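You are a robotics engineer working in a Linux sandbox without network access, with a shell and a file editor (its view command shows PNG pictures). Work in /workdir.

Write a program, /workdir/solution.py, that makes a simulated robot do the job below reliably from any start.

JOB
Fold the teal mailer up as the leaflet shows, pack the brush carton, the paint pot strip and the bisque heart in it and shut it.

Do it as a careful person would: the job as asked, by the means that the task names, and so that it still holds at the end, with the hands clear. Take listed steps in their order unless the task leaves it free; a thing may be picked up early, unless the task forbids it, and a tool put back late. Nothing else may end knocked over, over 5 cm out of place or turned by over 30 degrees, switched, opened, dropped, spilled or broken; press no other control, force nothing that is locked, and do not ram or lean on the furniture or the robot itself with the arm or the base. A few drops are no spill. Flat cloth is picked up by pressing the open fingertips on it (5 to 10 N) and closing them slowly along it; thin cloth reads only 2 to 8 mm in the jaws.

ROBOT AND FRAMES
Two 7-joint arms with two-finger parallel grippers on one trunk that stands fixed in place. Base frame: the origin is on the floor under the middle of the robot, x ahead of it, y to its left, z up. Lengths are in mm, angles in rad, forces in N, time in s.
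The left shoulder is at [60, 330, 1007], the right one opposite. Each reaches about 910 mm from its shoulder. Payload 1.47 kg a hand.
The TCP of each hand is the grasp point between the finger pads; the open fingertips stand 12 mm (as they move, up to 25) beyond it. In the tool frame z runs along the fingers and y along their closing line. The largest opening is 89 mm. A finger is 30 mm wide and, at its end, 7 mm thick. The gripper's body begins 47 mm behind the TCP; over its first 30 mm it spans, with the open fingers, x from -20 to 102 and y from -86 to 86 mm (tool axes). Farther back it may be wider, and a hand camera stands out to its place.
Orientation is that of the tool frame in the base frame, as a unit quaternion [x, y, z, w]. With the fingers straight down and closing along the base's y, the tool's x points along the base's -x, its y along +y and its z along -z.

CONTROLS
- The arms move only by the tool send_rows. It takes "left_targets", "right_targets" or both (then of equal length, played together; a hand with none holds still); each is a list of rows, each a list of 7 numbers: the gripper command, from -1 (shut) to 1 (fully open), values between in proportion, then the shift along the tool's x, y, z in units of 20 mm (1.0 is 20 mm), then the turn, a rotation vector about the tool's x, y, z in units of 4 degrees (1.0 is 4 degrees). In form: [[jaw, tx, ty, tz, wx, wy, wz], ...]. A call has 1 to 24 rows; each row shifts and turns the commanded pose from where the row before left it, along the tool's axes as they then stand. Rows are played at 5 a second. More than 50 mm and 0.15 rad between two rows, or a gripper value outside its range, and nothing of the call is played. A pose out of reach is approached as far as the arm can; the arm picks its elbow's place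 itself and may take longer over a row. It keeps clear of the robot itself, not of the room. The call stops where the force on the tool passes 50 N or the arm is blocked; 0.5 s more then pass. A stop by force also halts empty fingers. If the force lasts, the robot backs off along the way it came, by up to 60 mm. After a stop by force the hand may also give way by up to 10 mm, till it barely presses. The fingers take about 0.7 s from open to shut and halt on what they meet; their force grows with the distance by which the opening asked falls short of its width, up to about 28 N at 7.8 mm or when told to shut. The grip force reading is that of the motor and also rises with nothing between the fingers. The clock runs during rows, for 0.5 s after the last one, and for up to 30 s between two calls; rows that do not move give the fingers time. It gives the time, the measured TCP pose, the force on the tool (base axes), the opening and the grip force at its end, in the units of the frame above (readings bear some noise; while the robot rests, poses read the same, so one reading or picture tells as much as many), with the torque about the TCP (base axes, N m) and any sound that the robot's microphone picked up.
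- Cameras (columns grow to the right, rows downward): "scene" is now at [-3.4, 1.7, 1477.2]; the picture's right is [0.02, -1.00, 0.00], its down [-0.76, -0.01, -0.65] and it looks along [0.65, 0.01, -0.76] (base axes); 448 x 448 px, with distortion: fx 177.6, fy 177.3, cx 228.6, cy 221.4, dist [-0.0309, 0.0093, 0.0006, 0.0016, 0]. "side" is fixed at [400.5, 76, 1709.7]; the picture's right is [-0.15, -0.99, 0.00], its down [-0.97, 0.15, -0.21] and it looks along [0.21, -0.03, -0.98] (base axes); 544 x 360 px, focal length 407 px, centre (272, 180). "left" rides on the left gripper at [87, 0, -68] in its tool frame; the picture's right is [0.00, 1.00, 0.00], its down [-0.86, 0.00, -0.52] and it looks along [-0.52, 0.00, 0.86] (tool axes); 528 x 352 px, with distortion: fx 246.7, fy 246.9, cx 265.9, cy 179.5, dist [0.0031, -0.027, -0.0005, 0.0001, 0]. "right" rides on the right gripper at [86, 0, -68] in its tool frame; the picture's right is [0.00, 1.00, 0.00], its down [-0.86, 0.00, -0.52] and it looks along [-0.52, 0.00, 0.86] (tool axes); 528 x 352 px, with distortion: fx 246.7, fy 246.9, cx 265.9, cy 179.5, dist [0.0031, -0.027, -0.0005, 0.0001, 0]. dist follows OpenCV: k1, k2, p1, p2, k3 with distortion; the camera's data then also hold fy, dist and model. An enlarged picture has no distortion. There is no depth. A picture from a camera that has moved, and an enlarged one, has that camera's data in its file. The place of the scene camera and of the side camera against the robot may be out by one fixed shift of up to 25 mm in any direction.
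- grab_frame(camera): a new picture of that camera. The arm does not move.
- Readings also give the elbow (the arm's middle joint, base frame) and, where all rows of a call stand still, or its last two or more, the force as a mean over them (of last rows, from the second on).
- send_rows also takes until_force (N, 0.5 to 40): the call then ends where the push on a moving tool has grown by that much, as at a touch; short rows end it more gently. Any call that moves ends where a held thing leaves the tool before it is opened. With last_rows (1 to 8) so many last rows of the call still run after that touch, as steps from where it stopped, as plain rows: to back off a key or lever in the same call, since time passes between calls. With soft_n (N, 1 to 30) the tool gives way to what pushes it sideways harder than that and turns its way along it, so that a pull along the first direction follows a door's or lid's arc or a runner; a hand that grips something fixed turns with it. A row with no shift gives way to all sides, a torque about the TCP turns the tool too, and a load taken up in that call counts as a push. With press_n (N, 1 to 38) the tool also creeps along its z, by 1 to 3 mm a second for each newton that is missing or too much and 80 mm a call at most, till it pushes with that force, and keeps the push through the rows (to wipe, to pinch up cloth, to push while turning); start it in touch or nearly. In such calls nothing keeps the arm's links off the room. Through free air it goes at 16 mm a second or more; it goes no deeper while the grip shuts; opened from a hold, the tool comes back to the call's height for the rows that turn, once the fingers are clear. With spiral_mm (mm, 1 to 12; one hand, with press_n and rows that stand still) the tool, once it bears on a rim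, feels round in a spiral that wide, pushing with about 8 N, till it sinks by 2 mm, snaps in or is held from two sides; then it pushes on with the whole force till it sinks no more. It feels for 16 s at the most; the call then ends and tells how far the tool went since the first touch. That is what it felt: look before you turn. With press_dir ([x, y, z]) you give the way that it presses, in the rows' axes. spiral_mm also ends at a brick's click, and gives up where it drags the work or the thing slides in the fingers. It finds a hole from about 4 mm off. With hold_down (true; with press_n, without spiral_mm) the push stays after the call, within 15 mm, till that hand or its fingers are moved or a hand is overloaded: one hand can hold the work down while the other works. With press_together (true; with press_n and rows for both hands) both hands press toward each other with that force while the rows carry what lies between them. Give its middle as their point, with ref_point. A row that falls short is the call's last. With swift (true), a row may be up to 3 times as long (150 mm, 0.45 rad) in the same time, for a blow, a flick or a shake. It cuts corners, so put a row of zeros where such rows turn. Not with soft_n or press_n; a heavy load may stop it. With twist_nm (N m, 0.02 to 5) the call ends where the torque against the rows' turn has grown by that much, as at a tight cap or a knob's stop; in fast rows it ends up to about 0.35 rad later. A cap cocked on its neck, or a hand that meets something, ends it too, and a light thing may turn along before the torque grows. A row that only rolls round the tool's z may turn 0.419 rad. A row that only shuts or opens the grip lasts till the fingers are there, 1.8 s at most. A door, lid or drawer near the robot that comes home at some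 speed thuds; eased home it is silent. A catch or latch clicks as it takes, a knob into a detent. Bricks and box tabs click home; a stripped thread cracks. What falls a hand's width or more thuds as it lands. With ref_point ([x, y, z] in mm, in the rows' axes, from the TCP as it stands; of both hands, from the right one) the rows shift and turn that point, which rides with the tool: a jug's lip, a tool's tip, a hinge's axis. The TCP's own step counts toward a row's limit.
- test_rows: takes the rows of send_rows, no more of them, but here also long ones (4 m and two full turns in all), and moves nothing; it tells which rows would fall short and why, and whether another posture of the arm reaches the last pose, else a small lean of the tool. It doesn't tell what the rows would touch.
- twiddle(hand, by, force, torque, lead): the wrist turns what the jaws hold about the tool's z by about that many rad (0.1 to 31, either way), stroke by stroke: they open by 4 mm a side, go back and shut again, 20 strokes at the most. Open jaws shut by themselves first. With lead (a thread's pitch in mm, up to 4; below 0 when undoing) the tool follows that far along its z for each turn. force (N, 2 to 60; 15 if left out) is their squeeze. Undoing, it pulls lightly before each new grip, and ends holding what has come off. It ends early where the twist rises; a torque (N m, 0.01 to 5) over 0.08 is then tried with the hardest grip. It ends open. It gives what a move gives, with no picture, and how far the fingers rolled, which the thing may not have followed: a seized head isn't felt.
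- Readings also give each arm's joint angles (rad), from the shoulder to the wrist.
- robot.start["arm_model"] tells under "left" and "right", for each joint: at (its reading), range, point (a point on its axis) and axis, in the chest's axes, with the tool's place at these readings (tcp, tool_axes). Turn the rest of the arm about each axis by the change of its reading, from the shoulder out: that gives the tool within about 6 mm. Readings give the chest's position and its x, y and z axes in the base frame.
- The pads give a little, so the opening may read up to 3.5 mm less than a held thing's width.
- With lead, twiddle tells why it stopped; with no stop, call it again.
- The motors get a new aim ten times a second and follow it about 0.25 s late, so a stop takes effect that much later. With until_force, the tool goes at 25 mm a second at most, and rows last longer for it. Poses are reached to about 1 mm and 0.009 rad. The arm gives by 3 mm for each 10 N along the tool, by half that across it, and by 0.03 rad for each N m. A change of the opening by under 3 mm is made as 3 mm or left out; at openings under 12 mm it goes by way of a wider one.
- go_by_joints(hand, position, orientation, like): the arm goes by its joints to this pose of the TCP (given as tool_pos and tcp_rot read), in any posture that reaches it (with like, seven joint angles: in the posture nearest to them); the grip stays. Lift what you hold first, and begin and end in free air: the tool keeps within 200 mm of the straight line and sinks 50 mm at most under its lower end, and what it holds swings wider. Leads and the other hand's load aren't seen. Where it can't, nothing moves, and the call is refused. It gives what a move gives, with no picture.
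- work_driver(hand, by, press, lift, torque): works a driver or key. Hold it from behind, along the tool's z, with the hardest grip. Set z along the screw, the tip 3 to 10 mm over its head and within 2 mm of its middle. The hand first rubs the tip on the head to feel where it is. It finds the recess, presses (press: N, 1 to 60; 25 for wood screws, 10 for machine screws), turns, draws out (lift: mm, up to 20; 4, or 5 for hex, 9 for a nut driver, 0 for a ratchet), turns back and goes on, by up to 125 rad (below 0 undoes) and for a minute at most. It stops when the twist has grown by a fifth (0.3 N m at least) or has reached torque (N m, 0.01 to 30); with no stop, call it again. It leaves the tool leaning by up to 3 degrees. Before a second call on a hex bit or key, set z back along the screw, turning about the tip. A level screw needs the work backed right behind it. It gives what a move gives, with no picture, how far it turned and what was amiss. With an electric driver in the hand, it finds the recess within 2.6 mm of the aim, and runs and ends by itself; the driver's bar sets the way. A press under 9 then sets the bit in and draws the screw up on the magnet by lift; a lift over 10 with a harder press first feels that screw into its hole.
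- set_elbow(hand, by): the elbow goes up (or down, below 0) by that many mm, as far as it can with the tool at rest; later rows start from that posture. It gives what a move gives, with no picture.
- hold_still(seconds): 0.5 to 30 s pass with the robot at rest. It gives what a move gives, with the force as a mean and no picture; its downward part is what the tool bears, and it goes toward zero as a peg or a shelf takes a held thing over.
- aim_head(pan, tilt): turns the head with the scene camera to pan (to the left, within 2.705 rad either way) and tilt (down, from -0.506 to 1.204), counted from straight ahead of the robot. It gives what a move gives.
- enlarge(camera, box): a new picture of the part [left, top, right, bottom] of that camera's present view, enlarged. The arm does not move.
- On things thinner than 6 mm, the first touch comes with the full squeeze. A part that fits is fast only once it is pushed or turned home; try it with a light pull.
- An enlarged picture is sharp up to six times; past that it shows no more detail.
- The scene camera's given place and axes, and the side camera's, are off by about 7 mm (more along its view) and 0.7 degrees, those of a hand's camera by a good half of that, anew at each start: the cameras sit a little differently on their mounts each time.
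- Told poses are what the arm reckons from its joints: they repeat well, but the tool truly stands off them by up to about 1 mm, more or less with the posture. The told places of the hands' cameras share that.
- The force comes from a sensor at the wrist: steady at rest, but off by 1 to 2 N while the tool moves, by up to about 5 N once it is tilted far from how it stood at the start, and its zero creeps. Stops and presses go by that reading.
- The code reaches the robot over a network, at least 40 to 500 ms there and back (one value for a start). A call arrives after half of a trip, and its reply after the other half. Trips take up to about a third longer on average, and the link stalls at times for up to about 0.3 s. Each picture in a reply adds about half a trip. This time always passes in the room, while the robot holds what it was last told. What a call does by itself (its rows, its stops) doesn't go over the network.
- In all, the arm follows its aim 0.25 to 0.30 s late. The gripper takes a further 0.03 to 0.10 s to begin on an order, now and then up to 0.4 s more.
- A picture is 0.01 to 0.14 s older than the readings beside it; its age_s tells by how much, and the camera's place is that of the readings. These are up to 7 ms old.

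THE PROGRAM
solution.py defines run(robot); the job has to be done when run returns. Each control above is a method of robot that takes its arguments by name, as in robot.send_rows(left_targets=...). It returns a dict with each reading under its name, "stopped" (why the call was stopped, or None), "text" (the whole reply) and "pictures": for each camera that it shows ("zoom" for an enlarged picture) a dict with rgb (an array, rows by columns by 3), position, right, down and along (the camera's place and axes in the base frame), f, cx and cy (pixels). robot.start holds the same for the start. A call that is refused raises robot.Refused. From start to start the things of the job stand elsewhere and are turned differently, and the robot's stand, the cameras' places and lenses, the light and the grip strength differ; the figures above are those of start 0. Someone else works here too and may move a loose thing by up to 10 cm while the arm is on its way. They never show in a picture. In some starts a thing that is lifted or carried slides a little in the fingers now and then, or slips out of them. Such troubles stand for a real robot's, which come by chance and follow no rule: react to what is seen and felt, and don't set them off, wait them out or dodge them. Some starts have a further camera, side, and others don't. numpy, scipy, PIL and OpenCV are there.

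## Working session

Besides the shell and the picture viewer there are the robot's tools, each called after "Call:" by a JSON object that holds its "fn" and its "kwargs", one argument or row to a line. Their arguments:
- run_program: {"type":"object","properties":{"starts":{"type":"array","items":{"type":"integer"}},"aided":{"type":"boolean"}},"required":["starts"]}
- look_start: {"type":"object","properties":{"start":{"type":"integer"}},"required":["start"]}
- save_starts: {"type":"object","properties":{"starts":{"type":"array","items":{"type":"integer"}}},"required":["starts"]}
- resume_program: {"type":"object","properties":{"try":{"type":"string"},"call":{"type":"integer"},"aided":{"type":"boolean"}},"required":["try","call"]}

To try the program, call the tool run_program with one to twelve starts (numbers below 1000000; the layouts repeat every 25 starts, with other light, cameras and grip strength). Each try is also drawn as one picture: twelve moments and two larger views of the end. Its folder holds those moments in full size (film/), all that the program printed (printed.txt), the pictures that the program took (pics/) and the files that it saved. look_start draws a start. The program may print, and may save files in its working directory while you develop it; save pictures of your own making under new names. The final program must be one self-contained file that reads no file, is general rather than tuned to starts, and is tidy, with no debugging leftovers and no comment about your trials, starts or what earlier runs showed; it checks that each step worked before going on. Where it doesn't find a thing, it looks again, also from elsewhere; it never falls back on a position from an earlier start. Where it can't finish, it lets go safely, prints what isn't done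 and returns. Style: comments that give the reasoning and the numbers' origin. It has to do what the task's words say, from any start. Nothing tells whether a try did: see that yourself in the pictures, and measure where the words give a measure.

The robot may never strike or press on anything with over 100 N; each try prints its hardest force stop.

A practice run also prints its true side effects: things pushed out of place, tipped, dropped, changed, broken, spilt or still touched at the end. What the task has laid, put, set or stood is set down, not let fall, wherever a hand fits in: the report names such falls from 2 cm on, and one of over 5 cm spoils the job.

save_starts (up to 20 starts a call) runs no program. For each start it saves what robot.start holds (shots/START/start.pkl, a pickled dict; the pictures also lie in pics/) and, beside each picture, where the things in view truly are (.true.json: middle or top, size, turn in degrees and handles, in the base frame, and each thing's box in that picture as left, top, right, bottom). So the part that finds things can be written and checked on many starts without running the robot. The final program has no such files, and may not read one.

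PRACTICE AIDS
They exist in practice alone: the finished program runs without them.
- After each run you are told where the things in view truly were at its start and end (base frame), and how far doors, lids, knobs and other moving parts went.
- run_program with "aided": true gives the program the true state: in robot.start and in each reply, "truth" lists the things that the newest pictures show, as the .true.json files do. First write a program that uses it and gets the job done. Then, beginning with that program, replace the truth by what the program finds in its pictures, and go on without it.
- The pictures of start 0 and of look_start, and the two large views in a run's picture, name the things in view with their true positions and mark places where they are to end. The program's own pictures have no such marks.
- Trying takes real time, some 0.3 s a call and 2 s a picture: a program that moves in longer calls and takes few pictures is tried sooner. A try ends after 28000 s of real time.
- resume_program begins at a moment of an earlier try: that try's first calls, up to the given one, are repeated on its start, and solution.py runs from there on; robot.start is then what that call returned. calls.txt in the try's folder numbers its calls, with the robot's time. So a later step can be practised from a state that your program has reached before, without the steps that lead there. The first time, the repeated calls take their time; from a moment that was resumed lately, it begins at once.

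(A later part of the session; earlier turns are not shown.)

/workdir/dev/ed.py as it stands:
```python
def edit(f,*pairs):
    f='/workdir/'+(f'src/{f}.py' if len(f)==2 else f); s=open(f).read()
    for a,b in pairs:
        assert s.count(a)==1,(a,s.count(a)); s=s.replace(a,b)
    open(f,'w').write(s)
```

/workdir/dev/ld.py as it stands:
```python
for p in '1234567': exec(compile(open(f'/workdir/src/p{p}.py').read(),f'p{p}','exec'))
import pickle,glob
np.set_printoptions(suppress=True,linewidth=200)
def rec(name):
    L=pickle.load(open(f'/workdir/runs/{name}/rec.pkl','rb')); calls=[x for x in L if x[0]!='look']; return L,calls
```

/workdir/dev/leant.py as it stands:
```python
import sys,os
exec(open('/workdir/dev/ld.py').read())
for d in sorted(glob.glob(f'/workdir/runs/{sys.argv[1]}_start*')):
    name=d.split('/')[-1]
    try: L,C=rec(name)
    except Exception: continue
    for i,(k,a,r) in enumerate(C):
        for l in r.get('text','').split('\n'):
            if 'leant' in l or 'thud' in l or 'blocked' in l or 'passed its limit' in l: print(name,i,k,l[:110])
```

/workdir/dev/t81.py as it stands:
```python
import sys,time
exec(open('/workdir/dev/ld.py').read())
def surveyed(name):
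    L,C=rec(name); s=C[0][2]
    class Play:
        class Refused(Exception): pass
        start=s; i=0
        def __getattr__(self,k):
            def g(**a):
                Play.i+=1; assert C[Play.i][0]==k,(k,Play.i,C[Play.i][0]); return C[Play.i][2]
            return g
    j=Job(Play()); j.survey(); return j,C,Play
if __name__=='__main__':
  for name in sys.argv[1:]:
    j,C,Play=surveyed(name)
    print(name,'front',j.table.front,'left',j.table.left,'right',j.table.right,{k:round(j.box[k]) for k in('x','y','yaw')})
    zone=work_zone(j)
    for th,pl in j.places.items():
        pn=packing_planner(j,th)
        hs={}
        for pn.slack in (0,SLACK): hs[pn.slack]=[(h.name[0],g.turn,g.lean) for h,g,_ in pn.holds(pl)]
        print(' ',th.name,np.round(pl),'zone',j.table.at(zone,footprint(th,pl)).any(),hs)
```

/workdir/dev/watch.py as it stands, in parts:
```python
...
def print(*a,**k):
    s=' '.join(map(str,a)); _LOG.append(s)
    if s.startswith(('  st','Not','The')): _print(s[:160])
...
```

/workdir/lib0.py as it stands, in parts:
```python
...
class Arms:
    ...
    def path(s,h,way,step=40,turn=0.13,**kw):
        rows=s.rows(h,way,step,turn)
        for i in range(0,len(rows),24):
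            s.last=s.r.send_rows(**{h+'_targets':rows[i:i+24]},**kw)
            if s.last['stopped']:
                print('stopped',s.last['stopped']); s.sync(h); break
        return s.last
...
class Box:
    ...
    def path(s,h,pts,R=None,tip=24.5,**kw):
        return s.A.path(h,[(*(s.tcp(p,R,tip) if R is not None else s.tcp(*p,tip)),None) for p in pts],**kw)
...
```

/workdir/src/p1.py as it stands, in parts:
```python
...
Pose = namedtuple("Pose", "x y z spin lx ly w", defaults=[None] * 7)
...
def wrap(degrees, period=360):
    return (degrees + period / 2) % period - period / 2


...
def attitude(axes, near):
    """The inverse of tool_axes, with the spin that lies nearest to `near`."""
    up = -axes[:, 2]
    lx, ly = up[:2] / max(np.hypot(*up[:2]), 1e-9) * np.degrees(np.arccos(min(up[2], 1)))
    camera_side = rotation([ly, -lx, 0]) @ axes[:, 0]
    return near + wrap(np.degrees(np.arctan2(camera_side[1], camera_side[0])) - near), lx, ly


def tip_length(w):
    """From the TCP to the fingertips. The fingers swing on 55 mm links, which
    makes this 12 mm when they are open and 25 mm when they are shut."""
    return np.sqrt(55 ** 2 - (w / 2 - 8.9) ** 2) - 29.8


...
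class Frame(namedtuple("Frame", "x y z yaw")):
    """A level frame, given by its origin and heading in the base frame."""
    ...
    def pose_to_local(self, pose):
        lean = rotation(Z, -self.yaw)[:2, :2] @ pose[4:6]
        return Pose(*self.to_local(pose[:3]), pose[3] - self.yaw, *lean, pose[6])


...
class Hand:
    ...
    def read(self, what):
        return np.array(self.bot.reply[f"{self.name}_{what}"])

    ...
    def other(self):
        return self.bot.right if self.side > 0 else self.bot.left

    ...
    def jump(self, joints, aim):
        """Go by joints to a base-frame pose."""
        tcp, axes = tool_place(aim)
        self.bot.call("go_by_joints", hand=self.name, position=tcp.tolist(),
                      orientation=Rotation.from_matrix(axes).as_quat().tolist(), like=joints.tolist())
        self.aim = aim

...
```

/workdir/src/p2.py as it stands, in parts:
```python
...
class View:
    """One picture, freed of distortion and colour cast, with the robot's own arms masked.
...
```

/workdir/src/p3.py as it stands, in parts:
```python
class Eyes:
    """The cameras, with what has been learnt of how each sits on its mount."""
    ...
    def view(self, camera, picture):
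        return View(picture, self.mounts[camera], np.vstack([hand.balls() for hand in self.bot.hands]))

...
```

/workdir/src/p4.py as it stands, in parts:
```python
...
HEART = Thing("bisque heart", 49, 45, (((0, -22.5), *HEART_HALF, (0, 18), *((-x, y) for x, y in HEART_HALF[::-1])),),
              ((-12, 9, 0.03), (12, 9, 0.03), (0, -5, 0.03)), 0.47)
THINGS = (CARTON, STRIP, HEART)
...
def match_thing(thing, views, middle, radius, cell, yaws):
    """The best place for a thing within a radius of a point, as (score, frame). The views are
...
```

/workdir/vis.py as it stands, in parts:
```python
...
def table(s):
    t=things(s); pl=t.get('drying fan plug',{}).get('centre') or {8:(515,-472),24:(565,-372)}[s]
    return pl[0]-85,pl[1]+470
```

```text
truly, parts that move: teal mailer right inner wall turns from 90 (shut) to 0 (open) degrees: -0 at the start, -0 to 109.3 on the way, 89.4 at the end; teal mailer right wall top turns from 90 (shut) to 0 (open) degrees: -0 at the start, -0 to 91.9 on the way, 89.9 at the end; teal mailer front wall turns from 90 (shut) to 0 (open) degrees: 0 at the start, -2.4 to 138.4 on the way, 90.3 at the end; teal mailer left front ear turns from 90 (shut) to 0 (open) degrees: -0 at the start, -7.5 to 166.1 on the way, 89.4 at the end; teal mailer right outer wall turns from 90 (shut) to 0 (open) degrees: -0 at the start, -0 to 90.6 on the way, 89.5 at the end; teal mailer right front ear turns from 90 (shut) to 0 (open) degrees: -0 at the start, -7.5 to 165.1 on the way, 89.4 at the end; teal mailer right back ear turns from 90 (shut) to 0 (open) degrees: 0 at the start, -27.9 to 172 on the way, 89.3 at the end; teal mailer left outer wall turns from 90 (shut) to 0 (open) degrees: -0 at the start, -0.4 to 90.6 on the way, 89.5 at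 the end
  starting over, as the robot refused go_by_joints: it found no way there; nothing moved
Not done: pack the bisque heart; fold the left wing in; fold the right wing and the tuck flap in; shut the lid

start 122: the program ran to its end; ended at 1179 s after 697 calls; force stops 0; side effects: none; picture: runs/065_start122/film.png
truly, at the start (base frame, mm): teal mailer middle [601.0, 207.0, 751.0], turned 156.0 degrees; brush carton middle [721.0, -85.0, 758.0], turned -24.0 degrees; teal mailer inside top [600.0, 203.0, 753.0], turned 156.0 degrees; paint pot strip middle [568.0, 405.0, 758.0], turned -124.0 degrees; bisque heart middle [538.0, -160.0, 758.0], turned 169.0 degrees; teal mailer right inner wall middle [441.0, 278.0, 751.0], turned to -0.0 degrees (shut 90.0, open 0.0); teal mailer right wall top middle [470.0, 265.0, 751.0], turned to -0.0 degrees (shut 90.0, open 0.0); teal mailer right outer wall middle [499.0, 252.0, 751.0], turned to -0.0 degrees (shut 90.0, open 0.0); teal mailer right front ear middle [540.0, 313.0, 751.0], turned to -0.0 degrees (shut 90.0, open 0.0); teal mailer right back ear middle [481.0, 181.0, 751.0], turned to 0.0 degrees (shut 90.0, open 0.0); teal mailer front wall middle [631.0, 274.0, 751.0], turned to 0.0 degrees (shut 90.0, open 0.0); drying fan plug middle [515.0, -322.0, 865.0], turned 0.0 degrees; teal mailer tuck flap middle [514.0, 10.0, 751.0], turned to -0.0 degrees (shut 90.0, open 0.0); teal mailer right lid wing middle [458.0, 111.0, 751.0], turned to 0.0 degrees (shut 90.0, open 0.0); teal mailer back wall middle [571.0, 139.0, 751.0], turned to -0.0 degrees (shut 90.0, open 0.0); teal mailer lid middle [542.0, 73.0, 751.0], turned to -0.0 degrees (shut 90.0, open 0.0)
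truly, at the end (base frame, mm): teal mailer middle [576.0, 228.0, 751.0], turned -90.0 degrees; brush carton middle [565.0, 226.0, 761.0], turned -90.0 degrees; teal mailer inside top [580.0, 228.0, 753.0], turned -90.0 degrees; paint pot strip middle [600.0, 228.0, 761.0], turned 91.0 degrees; bisque heart middle [585.0, 227.0, 777.0], turned -88.0 degrees; teal mailer left wall top middle [576.0, 308.0, 808.0], turned to 91.7 degrees (shut 90.0, open 0.0); teal mailer right wall top middle [575.0, 148.0, 808.0], turned to 92.2 degrees (shut 90.0, open 0.0); teal mailer left outer wall middle [576.0, 311.0, 780.0], turned to 89.5 degrees (shut 90.0, open 0.0); teal mailer right outer wall middle [575.0, 144.0, 780.0], turned to 89.5 degrees (shut 90.0, open 0.0); teal mailer left front ear middle [549.0, 308.0, 779.0], turned to 89.4 degrees (shut 90.0, open 0.0); teal mailer right front ear middle [549.0, 148.0, 779.0], turned to 89.3 degrees (shut 90.0, open 0.0); teal mailer left inner wall middle [576.0, 304.0, 781.0], turned to 87.6 degrees (shut 90.0, open 0.0); teal mailer right inner wall middle [575.0, 152.0, 781.0], turned to 87.1 degrees (shut 90.0, open 0.0); teal mailer right lid wing middle [577.0, 156.0, 786.0], turned to 89.1 degrees (shut 90.0, open 0.0); teal mailer left lid wing middle [577.0, 299.0, 786.0], turned to 93.1 degrees (shut 90.0, open 0.0); teal mailer left back ear middle [601.0, 308.0, 778.0], turned to 89.4 degrees (shut 90.0, open 0.0)
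truly, parts that move: teal mailer right inner wall turns from 90 (shut) to 0 (open) degrees: -0 at the start, -0 to 109.5 on the way, 87.1 at the end; teal mailer right wall top turns from 90 (shut) to 0 (open) degrees: -0 at the start, -0 to 92.7 on the way, 92.2 at the end; teal mailer right outer wall turns from 90 (shut) to 0 (open) degrees: -0 at the start, -0 to 90.6 on the way, 89.5 at the end; teal mailer right front ear turns from 90 (shut) to 0 (open) degrees: -0 at the start, -5.6 to 166.5 on the way, 89.3 at the end; teal mailer right back ear turns from 90 (shut) to 0 (open) degrees: 0 at the start, -31.8 to 172 on the way, 89.4 at the end; teal mailer front wall turns from 90 (shut) to 0 (open) degrees: 0 at the start, -2.3 to 137.4 on the way, 89.2 at the end; teal mailer tuck flap turns from 90 (shut) to 0 (open) degrees: -0 at the start, -2.3 to 121.4 on the way, 88 at the end; teal mailer right lid wing turns from 90 (shut) to 0 (open) degrees: 0 at the start, -0.1 to 172 on the way, 89.1 at the end
  starting over, as the paint pot strip is not in the jaws; they read 15.2 mm
The mailer is folded, packed and shut.
```

```bash
cd /workdir; tail -40 runs/065_start121/log.txt | cut -c1-220; python3 dev/leant.py 065; cat dev/watch.py | head -70
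```

```text
    [291 t=545] (569,172,-42.7) err(-0.3,0.5,0.3) F=92/90 B=87/89 lfe=97/93 lbe=98/96 rfe=90/89 rbe=90 rw=92 rt=90 ri=90/89 mf ([0.75], 2.0)
roll the left wall over
    [299 t=559] (572,86,20.5) err(1.8,-0.6,0.5) F=90/90 B=87/89 lfe=97/93 lbe=98/96 rfe=90/89 rbe=90 rw=92 rt=90/90 ri=90/89 mf ([0.84], 1.2)
    [308 t=574] (572,86,19.9) err(2.1,-0.6,-0.1) F=90 B=88 lfe=97/93 lbe=98/96 rfe=90/89 rbe=90 rw=92/90 rt=90/90 ri=90/89 mf ([0.42], 1.5)
    [322 t=594] (570,86,19.7) err(0.6,0.0,-0.3) F=91/90 B=87/89 lfe=97/93 lbe=98 rfe=90/89 rbe=90/89 rw=92/90 rt=90/90 ri=90/89 mf ([0.34], 1.2)
    [357 t=654] (569,86,19.8) err(1.2,-0.8,-0.2) F=91/90 B=86/89 lfe=90/90 lbe=90 lw=90 lt=90 li=90/90 rfe=90/89 rbe=90/89 rw=92/90 rt=90/90 ri=90/89 mf ([0.38], 1.3)
pack the brush carton
    [363 t=661] (570,118,0.1) err(0.8,0.0,0.1) F=91/90 B=87/89 lfe=90/90 lbe=90 lw=90 lt=90 li=90/90 rfe=90/89 rbe=90/89 rw=92/90 rt=90/90 ri=90/89 mf ([0.34], 0.6)
    [377 t=680] (572,118,0.5) err(2.6,-0.3,0.5) F=90 B=88 lfe=90/90 lbe=90 lw=90/90 lt=90/90 li=90/90 rfe=90/89 rbe=90 rw=92/90 rt=90/90 ri=90/89 mf ([0.3], 0.8)
    [377] fetch brush carton right Grip(turn=0, lean=-12) move_on_table [556.0, -72.0, 750.0, -90.0] z 33
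    [401 t=724] (572,118,0.3) err(2.5,-0.2,0.3) F=91 B=88 lfe=90/90 lbe=90 lw=90/90 lt=90/90 li=90/90 rfe=90/89 rbe=90 rw=92/90 rt=90/90 ri=90/89 mf ([0.44], 1.0)
    [404 t=724] (571,118,0.3) err(2.5,-0.2,0.3) F=91 B=88 lfe=90/90 lbe=90 lw=90/90 lt=90/90 li=90/90 rfe=90/89 rbe=90 rw=92/90 rt=90/90 ri=90/89 mf ([0.44], 0.8)
    [404] fetch brush carton right Grip(turn=90, lean=12) put_in_box [547.0, -42.0, 750.0, 90.0] z 33
    [416 t=746] (571,118,-0.2) err(2.1,0.5,-0.2) F=91/90 B=89/89 lfe=90 lbe=90 lw=90 lt=90 li=90/90 rfe=90/89 rbe=90/89 rw=92/90 rt=90/90 ri=90/89 mf ([0.39], 0.7)
pack the paint pot strip
    [430 t=770] (572,118,0.3) err(2.8,-0.2,0.3) F=91 B=88 lfe=90/90 lbe=90 lw=90/90 lt=90/90 li=90/90 rfe=90/89 rbe=90 rw=92/90 rt=90/90 ri=90/89 mf ([0.71], 0.7)
    [430] fetch paint pot strip left Grip(turn=270, lean=12) put_in_box [546.0, 278.0, 750.0, -90.0] z 33
    [442 t=793] (571,118,0.8) err(2.3,-0.2,0.8) F=91/90 B=89/89 lfe=90/90 lbe=90/90 lw=90/90 lt=90/90 li=90/90 rfe=90 rbe=90 rw=92 rt=90 ri=90 mf ([0.8], 1.1)
pack the bisque heart
    [456 t=818] (574,117,0.7) err(3.2,-0.6,-0.3) F=91 B=88 lfe=90/89 lbe=90 lw=90/90 lt=90/90 li=90/90 rfe=90/89 rbe=90 rw=92/90 rt=90/90 ri=90/89 mf ([0.85], 1.0)
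    [456] fetch bisque heart right Grip(turn=0, lean=12) put_in_box [551.0, -43.0, 750.0, 181.0] z 33
    [470 t=840] (574,118,0.7) err(3.4,-0.5,-0.3) F=91 B=88 lfe=90/89 lbe=90 lw=90/90 lt=90/90 li=90/90 rfe=90/89 rbe=90 rw=92/90 rt=90/90 ri=90/89 mf ([0.74], 0.6)
    [489 t=883] (574,118,0.5) err(3.1,-0.5,-0.5) F=91 B=88 lfe=90/89 lbe=90 lw=90/90 lt=90/90 li=90/90 rfe=90/89 rbe=90 rw=92/90 rt=90/90 ri=90/89 mf ([0.78], 0.3)
    [489] fetch bisque heart right Grip(turn=0, lean=12) put_in_box [551.0, -43.0, 750.0, 181.0] z 33
    [503 t=904] (574,117,0.7) err(3.4,-0.6,-0.3) F=91 B=88 lfe=90/89 lbe=90 lw=90/90 lt=90/90 li=90/90 rfe=90/89 rbe=90 rw=92/90 rt=90/90 ri=90/89 mf ([0.87], 0.6)
    [522 t=948] (574,117,0.7) err(3.4,-0.6,-0.3) F=91 B=88 lfe=90/89 lbe=90 lw=90/90 lt=90/90 li=90/90 rfe=90/89 rbe=90 rw=92/90 rt=90/90 ri=90/89 mf ([0.8], 0.9)
    [522] fetch bisque heart right Grip(turn=0, lean=12) put_in_box [551.0, -43.0, 750.0, 181.0] z 33
    [536 t=970] (574,117,0.7) err(3.4,-0.6,-0.3) F=91 B=88 lfe=90/89 lbe=90 lw=90/90 lt=90/90 li=90/90 rfe=90/89 rbe=90 rw=92/90 rt=90/90 ri=90/89 mf ([0.78], 0.6)
    [555 t=1013] (574,117,0.7) err(3.4,-0.6,-0.3) F=91 B=88 lfe=90/89 lbe=90 lw=90/90 lt=90/90 li=90/90 rfe=90/89 rbe=90 rw=92/90 rt=90/90 ri=90/89 mf ([0.84], 0.9)
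    [555] fetch bisque heart right Grip(turn=0, lean=12) put_in_box [551.0, -43.0, 750.0, 181.0] z 33
    [569 t=1034] (574,118,0.6) err(3.4,-0.5,-0.4) F=91 B=88 lfe=90/89 lbe=90 lw=90/90 lt=90/90 li=90/90 rfe=90/89 rbe=90 rw=92/90 rt=90/90 ri=90/89 mf ([0.84], 0.6)
    [588 t=1077] (574,118,0.6) err(3.0,-0.5,-0.4) F=91 B=88 lfe=90/89 lbe=90 lw=90/90 lt=90/90 li=90/90 rfe=90/89 rbe=90 rw=92/90 rt=90/90 ri=90/89 mf ([0.84], 0.8)
    [588] fetch bisque heart right Grip(turn=0, lean=12) put_in_box [551.0, -43.0, 750.0, 181.0] z 33
    [602 t=1099] (574,117,0.6) err(3.4,-0.6,-0.4) F=91 B=88 lfe=90/89 lbe=90 lw=90/90 lt=90/90 li=90/90 rfe=90/89 rbe=90 rw=92/90 rt=90/90 ri=90/89 mf ([0.84], 0.6)
    [621 t=1144] (574,118,0.5) err(3.5,-0.4,-0.5) F=91 B=88 lfe=90/89 lbe=90 lw=90/90 lt=90/90 li=90/90 rfe=90/89 rbe=90 rw=92/90 rt=90/90 ri=90/89 mf ([0.8], 0.6)
    [621] fetch bisque heart right Grip(turn=0, lean=12) put_in_box [551.0, -43.0, 750.0, 181.0] z 33
    [635 t=1165] (574,117,0.6) err(3.1,-0.6,-0.4) F=91 B=88 lfe=90/89 lbe=90 lw=90/90 lt=90/90 li=90/90 rfe=90/89 rbe=90 rw=92/90 rt=90/90 ri=90/89 mf ([0.81], 1.0)
    [654 t=1208] (574,118,0.6) err(3.3,-0.5,-0.4) F=91 B=88 lfe=90/89 lbe=90 lw=90/90 lt=90/90 li=90/90 rfe=90/89 rbe=90 rw=92/90 rt=90/90 ri=90/89 mf ([0.77], 0.3)
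    [654] fetch bisque heart right Grip(turn=0, lean=12) put_in_box [551.0, -43.0, 750.0, 181.0] z 33
Not done: pack the bisque heart; fold the left wing in; fold the right wing and the tuck flap in; shut the lid


# ---- dev hook: print fit against truth
TRUTH={}
TN={'front':'front wall','back':'back wall','lid':'lid','flap':'tuck flap'}
for _s in('left','right'): TN.update({f'{_s} front ear':f'{_s} front ear',f'{_s} back ear':f'{_s} back ear',f'{_s} wall':f'{_s} outer wall',f'{_s} top':f'{_s} wall top',f'{_s} inner':f'{_s} inner wall',f'{_s} wing':f'{_s} lid wing'})
SH=lambda n:''.join(w[0] for w in n.split())+('g' if 'wing' in n else '') if ' ' in n else {'front':'F','back':'B','lid':'L','flap':'T'}[n]
def tell(job,misf=None):
    rec=job.bot.robot; T={}
    for k,a,r in rec.log[-4:]:
        if k in('grab_frame','enlarge'): T.update({t['name']:t for t in r.get('truth',[])})
    b=job.box; out=f"    [{rec.n} t={job.bot.reply['time']:.0f}] ({b['x']:.0f},{b['y']:.0f},{b['yaw']:.1f})"
    if 'teal mailer' in T:
        m=T['teal mailer']; e=frame_of(b).to_local([*m['centre'][:2],0]); out+=f" err({-e[0]:.1f},{-e[1]:.1f},{wrap(b['yaw']-m['yaw']-90):.1f})"
    for n in TN:
        t=T.get('teal mailer '+TN[n]); v=t and t.get('now')
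        if abs(b[n])>7 or (v is not None and abs(v)>7): out+=f" {SH(n)}={b[n]:.0f}"+(f"/{v:.0f}" if v is not None else '')
    print(out,'mf',misf,flush=True)
_MF=[]
_misfit=misfit
def misfit(box,views):
    v=_misfit(box,views); _MF.append(round(float(v),2)); return v
_look=Job.look
def look(job,expected=()):
    rec=job.bot.robot; rec.log.append(('look',dict(box=dict(job.box),expected=dict(expected),mounts={k:v.copy() for k,v in job.eyes.mounts.items()},who=__import__('sys')._getframe(1).f_code.co_name),{}))
    _MF.clear(); t=_tm.process_time(); _look(job,expected); tell(job,(_MF,round(_tm.process_time()-t,1)))
Job.look=look
_survey=Job.survey
def survey(job):
    _survey(job); tell(job,_MF); t=job.table; print('    table',round(t.z,1),round(t.front),round(t.left),round(t.right),{k.name[:5]:np.round([v.x,v.y,v.yaw]).tolist() for k,v in job.places.items()})
Job.survey=survey
_fetch=fetch
def fetch(job,thing,plan):
    print(f'    [{job.bot.robot.n}] fetch',thing.name,plan.hand.name,plan.grip,plan.action.__name__,np.round(plan.goal).tolist(),'z',round(plan.way[0].z)); return _fetch(job,thing,plan)
_play=Bot.play
def play(bot,hands,legs,step,turn,options):
    stop,left=_play(bot,hands,legs,step,turn,options)
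    if stop and 'as was asked' not in stop: print(f'    [{bot.robot.n}] STOP',stop[:200])
    return stop,left
Bot.play=play
_run=run; _print=print; _LOG=[]
def print(*a,**k):
    s=' '.join(map(str,a)); _LOG.append(s)
    if s.startswith(('  st','Not','The')): _print(s[:160])
def run(robot):
    robot=Rec(robot)
    try: _run(robot)
    finally: open('log.txt','w').write('\n'.join(_LOG)+'\n'); robot.save()
```

```bash
cd /workdir; head -4 runs/065_start121/log.txt | cut -c1-250; cat > dev/t121.py <<'E'
import sys
sys.argv=sys.argv[:1]; __name__='x'
exec(open('/workdir/dev/t81.py').read())
L,C=rec('065_start121'); j,C,Play=surveyed('065_start121'); print(j.places[HEART])
ims=[]
for i in (range(456,466),range(489,499),range(522,532)):
  for n in i:
    k,a,r=C[n]
    if k=='grab_frame' and a['camera']=='right' and n not in (456,489,522):
        v=j.eyes.view('right',r['pictures']['right']); mid=np.array([581,-175,j.table.z])
        s0,rough=match_thing(HEART,[v],mid,110,2,range(-180,180,6))
        s1,fine=match_thing(HEART,[v],rough[:3],6,0.5,rough.yaw+np.arange(-7,8))
        s2,tr=match_thing(HEART,[v],mid,6,0.5,150+np.arange(-7,8))
        print(n,round(s0,2),np.round(rough),round(s1,2),np.round(fine),'true',round(s2,2),np.round(tr)); ims.append(r['pictures']['right']['rgb'])
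cv2.imwrite('/tmp/h.png',cv2.resize(ims[0],None,fx=2,fy=2)[:,:,::-1])
E
python3 dev/t121.py
```

```text
find the mailer and the things
  starting over, as the robot refused go_by_joints: it found no way there; nothing moved
    [26 t=46] (579,17,-31.3) err(1.0,0.7,-0.3) mf [0.21, 0.17, 0.09]
    table 749.9 432 368 -332 {'brush': [777.0, -261.0, -65.0], 'paint': [768.0, 279.0, -118.0], 'bisqu': [583.0, -173.0, 148.0]}Traceback (most recent call last):
  File "/workdir/dev/t121.py", line 4, in <module>
    L,C=rec('065_start121'); j,C,Play=surveyed('065_start121'); print(j.places[HEART])
                                      ~~~~~~~~^^^^^^^^^^^^^^^^
  File "<string>", line 12, in surveyed
  File "p5", line 26, in survey
  File "p3", line 67, in calibrate
  File "p3", line 15, in grab
  File "p1", line 349, in call
  File "<string>", line 10, in g
AssertionError: ('grab_frame', 5, 'send_rows')
```

View /tmp/h.png

```text
The path /tmp/h.png does not exist. Please provide a valid path.
```

```bash
cd /workdir; cat src/p3.py; cat > dev/t121.py <<'E'
exec(open('/workdir/dev/ld.py').read())
L,C=rec('065_start121')
for i in range(1,14): k,a,r=C[i]; print(i,k,{x:(np.round(y,2).tolist() if x in('position','like','orientation') else y) for x,y in a.items() if 'targets' not in x},np.round(r.get('left_tool_pos',0)),np.round(r.get('right_tool_pos',0)))
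look=[a for k,a,r in L if k=='look'][-1]
class B: pass
e=Eyes.__new__(Eyes); e.mounts=look['mounts']
ims=[]
for i in (range(456,466),range(489,499),range(522,532)):
  for n in i:
    k,a,r=C[n]
    if k=='grab_frame' and a['camera']=='right' and n not in (456,489,522):
        v=e.view('right',r['pictures']['right']); mid=np.array([581,-175,750])
        s0,rough=match_thing(HEART,[v],mid,110,2,range(-180,180,6))
        s1,fine=match_thing(HEART,[v],rough[:3],6,0.5,rough.yaw+np.arange(-7,8))
        s2,tr=match_thing(HEART,[v],mid,6,0.5,150+np.arange(-7,8))
        print(n,round(s0,2),np.round(rough),round(s1,2),np.round(fine),'true',round(s2,2),np.round(tr)); ims.append(r['pictures']['right']['rgb'])
cv2.imwrite('/tmp/h.png',cv2.resize(ims[0],None,fx=2,fy=2)[:,:,::-1])
E
python3 dev/t121.py
```

```text
class Eyes:
    """The cameras, with what has been learnt of how each sits on its mount."""

    def __init__(self, bot):
        self.bot = bot
        self.mounts = {camera: np.zeros(6) for camera in ("scene", "left", "right")}
        self.overview = None  # the scene camera's whole picture, since the head last moved

    def view(self, camera, picture):
        return View(picture, self.mounts[camera], np.vstack([hand.balls() for hand in self.bot.hands]))

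    def grab(self, camera):
        return self.view(camera, self.bot.call("grab_frame", camera=camera)["pictures"][camera])

    def aim_head(self, point):
        x, y, z = point - np.array(self.bot.robot.start["pictures"]["scene"]["position"])
        self.bot.call("aim_head", pan=float(np.arctan2(y, x)), tilt=float(np.arctan2(-z, np.hypot(x, y))))
        self.overview = self.grab("scene")

    def zoom(self, point, radius):
        """The scene camera's enlarged picture of what lies within the radius of a point."""
        middle = self.overview.project(point)
        half = radius * self.overview.focal / ((point - self.overview.eye) @ self.overview.axes[:, 2])
        box = np.clip([middle - half, middle + half], 0, self.overview.size).astype(int).ravel().tolist()
        return self.view("scene", self.bot.call("enlarge", camera="scene", box=box)["pictures"]["zoom"])


# ------------------------------------------------------------------- the survey

USUAL_TABLE = 750  # only a first guess at the table's height; it is measured by touch
LOOK_HEIGHT = 275  # fingertips above the table; a hand camera then sees the whole blank
# Spreads of the camera mounts (mm, degrees), from the robot's description.
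HAND_MOUNT, HEAD_MOUNT = (4, 0.4), (15, 0.7)


def locate_blank(bot, eyes, views):
    """The blank to within a centimetre: from the given views, else with the hands drawn aside."""
    for y in (0, 300, -300, None):
        frame = views and search_blank(views, USUAL_TABLE)
        if frame:
            box = flat_blank(frame)
            fit(box, views, dict(x=50, y=50, z=30, yaw=15), grains=(8, 3))
            return box
        if y is None:
            raise Failed("the mailer is nowhere to be seen")
        bot.frame = Frame(0, 0, USUAL_TABLE, 0)
        for hand in bot.hands:
            hand.fly(Pose(450, 330, LOOK_HEIGHT + 50, 200, 0, 0, OPEN))
        eyes.aim_head(np.array([600, y, USUAL_TABLE]))
        views = [eyes.overview, eyes.grab("left"), eyes.grab("right")]


def calibrate(bot, eyes, box):
    """Learn each camera's mount from the blank, which is a flat target of known size. The wrists
    roll between pictures, so a mount's error shows as a shift that turns with the hand.
    Height can't be told from the mounts' errors that way, so it is felt.
    Gives the wide views, or None if the views don't agree because the blank was moved."""
    middle = frame_of(box).to_base([60, 0, 0])
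    bot.frame = Frame(*middle, 0)
    eyes.aim_head(middle)
    wide = []
    for spin in (190, 270, 450):
        for hand in sorted(bot.hands, key=lambda hand: hand.pose.y):  # the one in the other's way first
            hand.fly(Pose(-60, 190, LOOK_HEIGHT, spin, 0, 0, OPEN))
        wide += [eyes.grab("left"), eyes.grab("right")]
    wide.append(eyes.zoom(middle, 430))
    close = [eyes.zoom(middle, 250)]

    bot.frame = frame_of(box)._replace(yaw=0)
    hand = bot.left if box["y"] > 0 else bot.right
    hand.go(Pose(0, 30, 90, w=0), Pose(z=25))
    if not hand.go(Pose(z=-15), step=3, until_force=2):
        raise Failed("the table is not at the height at which it was seen")
    box["z"] += hand.true_pose.z - CARD
    hand.go(Pose(z=110))
    close.append(eyes.grab(hand.name))
    hand.go(Pose(-60, 190, LOOK_HEIGHT))
    mounts = [(mount, *(HEAD_MOUNT if camera == "scene" else HAND_MOUNT)) for camera, mount in eyes.mounts.items()]
    fit(box, wide[:-1] + close, dict(x=50, y=50, yaw=15), mounts)
    return wide if max(misfit(box, views) for views in (wide[:2], wide[2:], close[1:])) < 1.2 else None
1 aim_head {'pan': -0.021506883286226946, 'tilt': 0.8565409158048307} [ 438.  151. 1024.] [ 419. -197. 1017.]
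2 grab_frame {'camera': 'scene'} 0 0
3 go_by_joints {'hand': 'left', 'position': [555.91, 236.17, 1014.76], 'orientation': [-0.63, 0.63, -0.33, -0.33], 'like': [-1.37, 0.58, 1.41, 1.96, 0.44, 1.11, -1.77]} [ 556.  236. 1015.] [ 419. -197. 1017.]
4 go_by_joints {'hand': 'right', 'position': [555.91, -203.93, 1014.76], 'orientation': [0.63, 0.63, 0.33, -0.33], 'like': [-1.34, 0.57, 1.44, 1.99, 0.46, 1.04, -1.74]} [ 556.  236. 1015.] [ 556. -204. 1015.]
5 send_rows {} [ 556.  236. 1015.] [ 556. -204. 1015.]
6 aim_head {'pan': -0.0216570410353287, 'tilt': 0.8577263500116502} [ 556.  236. 1015.] [ 556. -204. 1015.]
7 grab_frame {'camera': 'scene'} 0 0
8 go_by_joints {'hand': 'right', 'position': [567.48, -205.26, 1035.76], 'orientation': [0.09, 1.0, 0.0, 0.0], 'like': [-0.88, 0.52, 1.43, 1.64, -0.52, 1.45, -2.37]} [ 556.  236. 1015.] [ 568. -206. 1036.]
9 go_by_joints {'hand': 'left', 'position': [567.48, 174.74, 1035.76], 'orientation': [-0.09, 1.0, 0.0, 0.0], 'like': [-0.77, 0.52, 1.39, 1.6, -0.52, 1.45, -2.32]} [ 568.  175. 1035.] [ 568. -206. 1036.]
10 grab_frame {'camera': 'left'} 0 0
11 grab_frame {'camera': 'right'} 0 0
12 go_by_joints {'hand': 'left', 'position': [567.48, 174.74, 1035.76], 'orientation': [-0.71, 0.71, 0.0, 0.0], 'like': [-0.77, 0.52, 1.39, 1.6, -0.52, 1.45, -0.92]} [ 567.  175. 1035.] [ 568. -205. 1036.]
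13 go_by_joints {'hand': 'right', 'position': [567.48, -205.26, 1035.76], 'orientation': [0.71, 0.71, 0.0, 0.0], 'like': [-0.88, 0.52, 1.43, 1.64, -0.52, 1.45, -0.97]} [ 567.  175. 1035.] [ 567. -205. 1036.]Traceback (most recent call last):
  File "/workdir/dev/t121.py", line 12, in <module>
    v=e.view('right',r['pictures']['right']); mid=np.array([581,-175,750])
  File "p3", line 12, in view
    v=e.view('right',r['pictures']['right']); mid=np.array([581,-175,750])
    
AttributeError: 'Eyes' object has no attribute 'bot'
```

View /tmp/h.png

```text
The path /tmp/h.png does not exist. Please provide a valid path.
```

```bash
cd /workdir; python3 - <<'E'
s=open('/workdir/dev/t121.py').read()
s=s.replace("e.view('right',r['pictures']['right'])","View(r['pictures']['right'],look['mounts']['right'],np.zeros((1,4))+(0,0,-5000,1))").replace("for i in range(1,14)","for i in ()")
open('/workdir/dev/t121.py','w').write(s)
E
python3 dev/t121.py
```

```text
460 0.35 [ 583. -173.  750.  150.] 0.32 [ 582. -174.  750.  150.] true 0.32 [ 582. -174.  750.  150.]
493 0.26 [ 583. -173.  750.  150.] 0.26 [ 582. -174.  750.  150.] true 0.26 [ 582. -174.  750.  150.]
526 0.3 [ 581. -175.  750.  144.] 0.32 [ 582. -174.  750.  148.] true 0.32 [ 582. -174.  750.  148.]
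```

View /tmp/h.png

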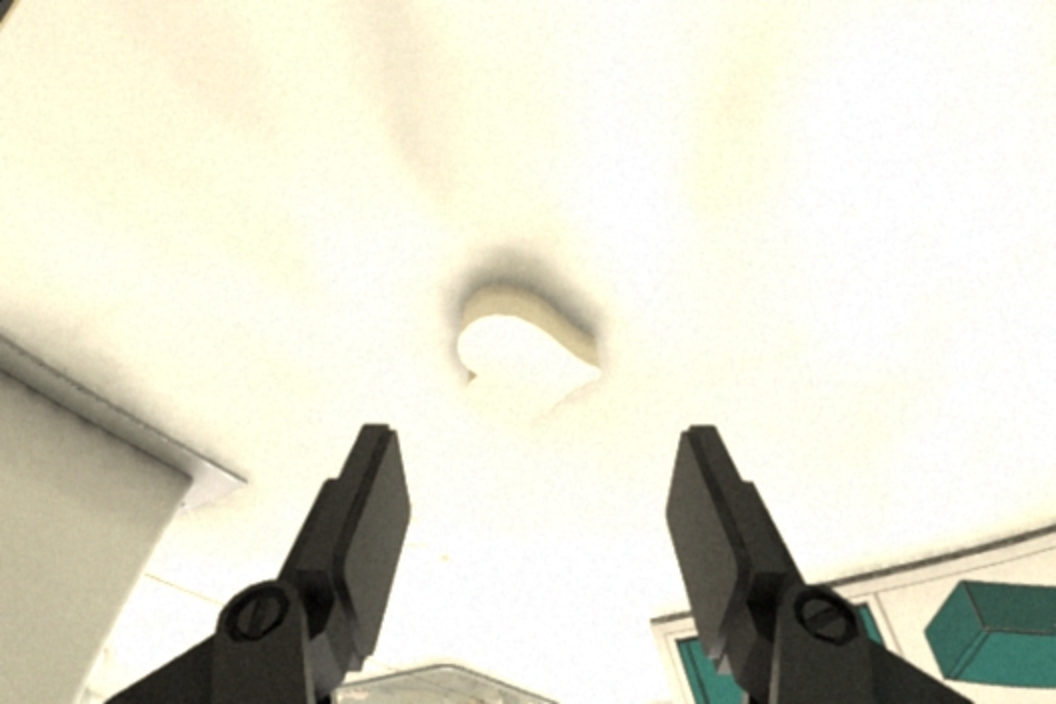

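```bash
cd /workdir; cat > /tmp/e.py <<'E'
import sys; sys.path.insert(0,'/workdir/dev')
from ed import edit
edit('p4',('np.prod(np.maximum(shares, 0), axis=0)','np.prod(np.maximum(shares, 0.01), axis=0)'),
('''def find_thing(thing, views, middle, radius):
    """Where a thing lies within a radius of a point, on something as high as that point; or None.
    The views differ by a few mm, which blurs their sum, so the fine match is made in each alone."""
''','''def same_place(one, other):
    """Whether a hand that has come for a thing at one place can as well take it at the other."""
    return np.linalg.norm(np.subtract(one[:3], other[:3])) < 15 and abs(wrap(one.yaw - other.yaw, 180)) < 12


def find_thing(thing, views, middle, radius, expected=None):
    """Where a thing lies within a radius of a point, on something as high as that point; or None.
    The views differ by a few mm, which blurs their sum, so the fine match is made in each alone.
    Glare can swallow a side of the outline, so a weak match counts where the thing was expected."""
'''),
('    return place if score > thing.least else None','    return place if score > thing.least or (expected and same_place(place, expected)) else None'))
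edit('p6',('''np.array(place[:3]), 110)
    turn = seen and wrap(seen.yaw - place.yaw, 180)
    if not seen or np.linalg.norm(np.subtract(seen[:3], place[:3])) > 15 or abs(turn) > 12:
''','''np.array(place[:3]), 110, place)
    if not seen or not same_place(seen, place):
'''),
('''    place = seen._replace(yaw=place.yaw + turn)
''','''    turn = wrap(seen.yaw - place.yaw, 180)
    place = seen._replace(yaw=place.yaw + turn)
'''),
('np.array(plan.goal[:3]), 60)','np.array(plan.goal[:3]), 60, plan.goal)'))
edit('p1',('''                return self.jump(joints, aim)
''','''                with suppress(Failed):  # where the robot finds no way, it may to the next place
                    return self.jump(joints, aim)
'''))
edit('p7',('check=lambda: job.table, attempts=2)','check=lambda: job.table, attempts=3)'))
E
python3 /tmp/e.py; python3 dev/t121.py; grep -n -B3 -A6 "starting" runs/065_start100/log.txt runs/065_start122/log.txt | cut -c1-200 | grep -v "err("; cat dev/calls.py
```

```text
460 0.35 [ 583. -173.  750.  150.] 0.32 [ 582. -174.  750.  150.] true 0.32 [ 582. -174.  750.  150.]
493 0.26 [ 583. -173.  750.  150.] 0.26 [ 582. -174.  750.  150.] true 0.26 [ 582. -174.  750.  150.]
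526 0.3 [ 581. -175.  750.  144.] 0.32 [ 582. -174.  750.  148.] true 0.32 [ 582. -174.  750.  148.]
runs/065_start100/log.txt-42-    [395] fetch brush carton right Grip(turn=0, lean=12) move_on_table [556.0, 0.0, 749.0, 0.0] z 33
runs/065_start100/log.txt:43:  starting over, as the fingers don't get round the brush carton
runs/065_start100/log.txt-46-    [435] fetch brush carton right Grip(turn=180, lean=12) move_on_table [556.0, 0.0, 749.0, -180.0] z 33
runs/065_start100/log.txt-49-    [462] fetch brush carton left Grip(turn=270, lean=12) put_in_box [567.0, 9.0, 749.0, -90.0] z 33
--
runs/065_start122/log.txt-54-pack the paint pot strip
runs/065_start122/log.txt-56-    [460] fetch paint pot strip right Grip(turn=0, lean=-12) move_on_table [556.0, 48.0, 750.0, -90.0] z 33
runs/065_start122/log.txt:57:  starting over, as the paint pot strip is not in the jaws; they read 15.2 mm
runs/065_start122/log.txt-60-    [494] fetch paint pot strip right Grip(turn=0, lean=-12) move_on_table [556.0, 48.0, 750.0, -90.0] z 33
runs/065_start122/log.txt-63-    [521] fetch paint pot strip left Grip(turn=90, lean=12) put_in_box [549.0, 61.0, 750.0, 91.0] z 33
import sys
exec(open('/workdir/dev/ld.py').read())
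def show(name,a,b,side='left',fr=None):
    L,C=rec(name)
    last=None
    # frame: latest look box after index
    idx=0; frames={}
    n=0; box=None
    for k,aa,r in L:
        if k=='look': box=aa['box']; continue
        frames[n]=box; n+=1
    for i in range(a,b):
        k,aa,r=C[i]
        if k in('grab_frame','enlarge'): continue
        f=fr or frame_of(frames[i])
        s=1 if side=='left' else -1
        w=r[f'{side}_grip_width']; ax=Rotation.from_quat(r[f'{side}_tcp_rot']).as_matrix()
        p=Pose(*(np.array(r[f'{side}_tool_pos'])+ax[:,2]*tip_length(w)),*attitude(ax,180+f.yaw if s>0 else 180+f.yaw),w)
        p=mirrored(f.pose_to_local(p),s)
        F=np.array(r[f'{side}_force'])@rotation(Z,f.yaw); F[1]*=s
        o='right' if side=='left' else 'left'
        Fo=np.array(r[f'{o}_force'])@rotation(Z,f.yaw); Fo[1]*=s
        who=''.join(x[0] for x in('left','right') if f'{x}_targets' in aa); nr=len(aa.get('left_targets') or aa.get('right_targets') or [])
        h=re.search('heard[^\n]*',r['text'])
        print(i,k[:4],who,nr,{x:v for x,v in aa.items() if 'targets' not in x and x not in('position','orientation','like')} or '',np.round(p,1).tolist(),'F',np.round(F,1).tolist(),'Fo',np.round(Fo).tolist(),'g',r[f'{side}_gripper_force'],(r['stopped'] or '')[:40],h[0] if h else '')
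if __name__=='__main__':
    a=sys.argv; show(a[1],int(a[2]),int(a[3]),a[4] if len(a)>4 else 'left', Frame(*map(float,a[5].split(','))) if len(a)>5 else None)
```

```bash
cd /workdir; cat > dev/t_grip.py <<'E'
"""t_grip.py RUN FROM TO NAME hand : calls of a fetch in the thing's true frame"""
import sys
exec(open('/workdir/dev/ld.py').read())
name,a,b,what,side=sys.argv[1],int(sys.argv[2]),int(sys.argv[3]),sys.argv[4],sys.argv[5]
L,C=rec(name); T=None; look=[x for k,x,r in L if k=='look'][-1]; th=next(t for t in THINGS if what in t.name); ims=[]
for i in range(b):
    k,aa,r=C[i]
    for t in r.get('truth',[]):
        if t['name']==th.name: T=t
    if i<a: continue
    if k=='grab_frame' and aa['camera']==side:
        v=View(r['pictures'][side],look['mounts'][side],np.array([[0,0,-5000,1.]])); mid=np.array([*T['centre'][:2],750])
        s0,rough=match_thing(th,[v],mid,110,2,range(-180,180,6)); s1,fine=match_thing(th,[v],rough[:3],6,0.5,rough.yaw+np.arange(-7,8))
        print(i,'seen',round(s1,2),np.round(fine,1),'true',T['centre'],T['yaw']); ims.append(r['pictures'][side]['rgb'])
    if f'{side}_tool_pos' not in r: continue
    f=Frame(*T['centre'][:2],750,T['yaw']); w=r[f'{side}_grip_width']; ax=Rotation.from_quat(r[f'{side}_tcp_rot']).as_matrix()
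    p=f.pose_to_local(Pose(*(np.array(r[f'{side}_tool_pos'])+ax[:,2]*tip_length(w)),*attitude(ax,180+f.yaw),w))
    print(i,k[:4],np.round(p,1).tolist(),'F',np.round(r[f'{side}_force'],1).tolist(),r[f'{side}_gripper_force'],(r['stopped'] or '')[:50],np.round(r[f'{side}_joint angles'],2))
cv2.imwrite('/tmp/h.png',np.hstack(ims[:2])[:,:,::-1])
E
python3 dev/t_grip.py 065_start100 397 413 carton right; python3 dev/t_grip.py 065_start100 438 446 carton right; python3 dev/t_grip.py 065_start122 496 504 strip right;  python3 dev/t_grip.py 065_start122 462 476 strip right
```

```text
397 go_b [1.3, 0.6, 247.4, 181.0, -11.8, -0.1, 0.0] F [-1.0, -1.7, 0.2] 22.5  [-0.62  0.59  1.27  1.48 -0.68  1.65 -0.6 ]
398 send [-10.9, 0.2, 56.0, 181.1, -12.0, -0.3, 48.0] F [-0.7, -1.3, -0.4] 0.0  [-0.55  0.8   1.09  1.76 -0.89  1.29 -0.42]
399 seen 0.42 [ 574.  -223.5  750.  -108. ] true [575.0, -219.0, 758.0] -109.0
400 send [-3.8, -7.6, 26.8, 182.8, -12.0, -0.7, 48.0] F [-0.7, -1.2, 0.6] 0.9  [-0.56  0.83  1.05  1.8  -0.93  1.22 -0.41]
401 send [-3.8, -7.1, 26.9, 182.8, -12.0, -0.6, 48.4] F [-0.9, -1.6, 1.3] 0.5 stopped in row 2 (right hand): the force on the to [-0.56  0.83  1.04  1.8  -0.93  1.22 -0.41]
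402 send [-5.9, -7.4, 38.7, 182.8, -11.9, -0.8, 48.0] F [-1.1, -1.3, 0.2] 0.0  [-0.56  0.81  1.06  1.79 -0.91  1.24 -0.42]
403 send [-3.5, -9.8, 27.5, 184.3, -11.9, -1.0, 48.0] F [-0.8, -1.0, 0.8] 0.3  [-0.56  0.82  1.04  1.81 -0.93  1.21 -0.41]
404 send [-2.2, -9.9, 27.4, 184.4, -11.9, -0.9, 48.4] F [-0.9, -1.5, 1.3] 0.3 stopped in row 3 (right hand): the force on the to [-0.56  0.81  1.04  1.81 -0.92  1.21 -0.42]
405 send [-5.2, -10.8, 39.1, 184.3, -12.0, -1.1, 48.0] F [-0.8, -1.6, 0.7] 0.0  [-0.56  0.79  1.05  1.8  -0.9   1.23 -0.43]
406 send [-3.7, -6.4, 27.6, 183.8, -12.0, -0.8, 48.0] F [-0.6, -1.3, 0.5] 0.1  [-0.55  0.82  1.03  1.79 -0.92  1.22 -0.42]
407 send [-1.6, -6.3, 18.9, 183.7, -12.0, -0.6, 48.0] F [-0.9, -1.5, 1.3] 0.1 stopped in row 4 (right hand): the force on the to [-0.54  0.83  1.01  1.8  -0.92  1.2  -0.42]
408 send [-4.0, -6.1, 30.5, 183.8, -12.0, -0.8, 48.0] F [-0.7, -1.2, 0.2] 0.1  [-0.54  0.81  1.02  1.79 -0.91  1.22 -0.42]
409 send [-22.7, -7.8, 118.5, 183.8, -12.0, -0.9, 48.0] F [-0.7, -1.7, 0.2] 0.0  [-0.53  0.71  1.12  1.67 -0.79  1.39 -0.49]
410 send [-22.6, -7.2, 248.9, 183.8, -12.0, -0.8, 48.0] F [-0.8, -1.6, -0.1] 0.1  [-0.5   0.6   1.19  1.41 -0.67  1.66 -0.6 ]
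411 go_b [-22.7, -7.7, 249.2, 183.8, -12.0, -0.8, 48.0] F [-0.8, -1.4, 0.3] 0.1  [-0.5   0.6   1.19  1.41 -0.67  1.66 -0.6 ]
412 go_b [-174.6, -79.6, 250.0, 200.9, 51.5, 19.8, 48.0] F [-1.0, -1.6, 0.5] 0.0  [-0.91  0.6   1.35  1.95  0.48  0.76 -1.58]
438 send [-10.4, -1.9, 56.0, 180.9, -11.9, -0.2, 48.4] F [-0.9, -1.3, 0.5] 0.0  [-0.49  0.74  0.98  1.74 -0.8   1.24 -0.44]
439 seen 0.76 [ 583.  -222.5  750.  -110. ] true [582.0, -223.0, 758.0] -111.0
440 send [-4.3, 0.9, 27.1, 180.9, -11.9, -0.2, 48.4] F [-0.5, -1.4, 0.4] 0.0  [-0.49  0.79  0.96  1.76 -0.86  1.19 -0.42]
441 send [-0.3, 0.9, 7.9, 180.9, -11.9, -0.2, 48.4] F [-0.5, -1.9, 0.5] 0.1  [-0.49  0.81  0.93  1.78 -0.88  1.16 -0.4 ]
442 send [0.3, 0.1, 5.6, 179.9, -11.9, 0.1, 27.6] F [-0.5, -1.2, 0.4] 21.8  [-0.49  0.82  0.93  1.78 -0.88  1.16 -0.4 ]
443 send [-0.3, -0.2, 31.8, 179.9, -11.9, 0.1, 27.6] F [-0.8, -1.5, 0.1] 22.0  [-0.51  0.77  0.96  1.77 -0.84  1.19 -0.43]
444 send [0.2, 0.2, 32.4, 180.2, -12.1, 0.1, 27.6] F [-0.5, -1.5, 0.4] 21.6  [ 0.01  0.94  0.8   1.36 -0.52  1.26  0.83]
445 send [0.9, 0.2, 14.9, 180.2, -12.1, 0.1, 27.6] F [-0.8, -1.5, 0.5] 21.7  [ 0.02  0.96  0.78  1.37 -0.53  1.23  0.84]
496 go_b [-4.6, -0.4, 249.2, 0.1, -12.0, -0.2, 0.0] F [0.3, 0.2, -1.0] 23.3  [-0.24  0.73  0.9   1.05 -0.73  1.68  2.1 ]
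497 send [-15.4, -0.0, 57.7, 0.1, -12.2, -0.2, 44.4] F [0.4, 0.5, -0.9] 0.1  [-0.31  0.88  0.84  1.41 -0.85  1.28  2.28]
498 seen 0.7 [ 668.5 -237.   750.   -92. ] true [669.0, -238.0, 758.0] -92.0
499 send [-5.7, -0.7, 28.0, 0.1, -12.2, -0.2, 44.4] F [0.3, 0.0, -1.5] 0.0  [-0.32  0.91  0.8   1.44 -0.87  1.22  2.29]
500 send [-1.8, -0.8, 8.3, 0.1, -12.2, -0.2, 44.4] F [0.2, 0.4, -1.1] 0.1  [-0.32  0.93  0.78  1.46 -0.89  1.18  2.3 ]
501 send [-0.7, 0.4, 6.9, 0.1, -12.2, -0.2, 23.5] F [0.3, 0.5, -1.1] 27.7  [-0.32  0.93  0.78  1.46 -0.89  1.18  2.3 ]
502 send [0.0, -0.4, 33.0, 0.1, -12.2, -0.2, 23.5] F [0.4, 0.3, -1.3] 27.8  [-0.34  0.9   0.82  1.44 -0.88  1.23  2.29]
503 send [-0.2, -0.3, 33.1, 359.8, -12.1, -0.1, 23.5] F [0.6, 0.3, -1.2] 27.4  [ 0.22  1.01  0.84  1.24 -0.84  1.39  2.67]
462 go_b [0.1, 1.9, 249.1, 359.7, -12.1, -0.0, 0.0] F [0.2, 0.3, -1.1] 19.7  [-0.06  0.72  0.78  1.   -0.66  1.69  2.14]
463 send [-10.6, 2.0, 57.7, 359.8, -12.1, -0.1, 44.0] F [0.2, 0.2, -0.8] 0.0  [-0.14  0.86  0.75  1.38 -0.78  1.27  2.32]
464 seen 0.69 [ 652.5 -167.5  750.   -90. ] true [653.0, -168.0, 758.0] -90.0
465 send [-50.6, -10.7, 30.2, 0.8, -12.0, -0.5, 44.0] F [0.1, 0.8, -0.5] 0.1  [-0.17  0.89  0.75  1.42 -0.82  1.22  2.35]
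466 send [-68.4, -19.6, 6.2, 2.2, -12.1, -0.5, 44.0] F [0.3, 0.4, -0.8] 0.0  [-0.17  0.92  0.73  1.44 -0.84  1.18  2.35]
467 send [-69.2, -19.8, 5.0, 2.2, -12.2, 0.0, 15.2] F [0.3, 0.4, -0.8] 0.0  [-0.16  0.92  0.73  1.43 -0.83  1.19  2.35]
468 send [-87.3, -19.7, 93.4, 2.2, -12.2, -0.1, 15.2] F [0.3, 0.4, -1.0] 0.1  [-0.14  0.83  0.79  1.33 -0.76  1.37  2.3 ]
469 send [-87.3, -20.4, 249.1, 2.3, -12.2, 0.0, 15.2] F [0.1, 0.1, -1.2] 0.1  [-0.02  0.76  0.81  0.94 -0.7   1.74  2.15]
470 go_b [-87.0, -20.5, 249.3, 2.2, -12.2, 0.0, 15.2] F [0.3, 0.3, -1.0] 0.0  [-0.02  0.76  0.81  0.94 -0.7   1.74  2.15]
471 go_b [-255.2, -126.0, 249.9, 182.1, 55.2, 1.9, 15.2] F [0.5, 0.4, -2.6] 0.0  [-0.82  0.6   1.38  1.98  0.48  0.65 -1.52]
472 send [-254.7, -125.9, 250.2, 182.1, 55.2, 1.9, 0.0] F [0.8, 0.5, -2.5] 21.7  [-0.82  0.6   1.38  1.98  0.48  0.65 -1.52]
475 seen -0.55 [ 553. -354.  750.  181.] true [669.0, -238.0, 758.0] -92.0
```

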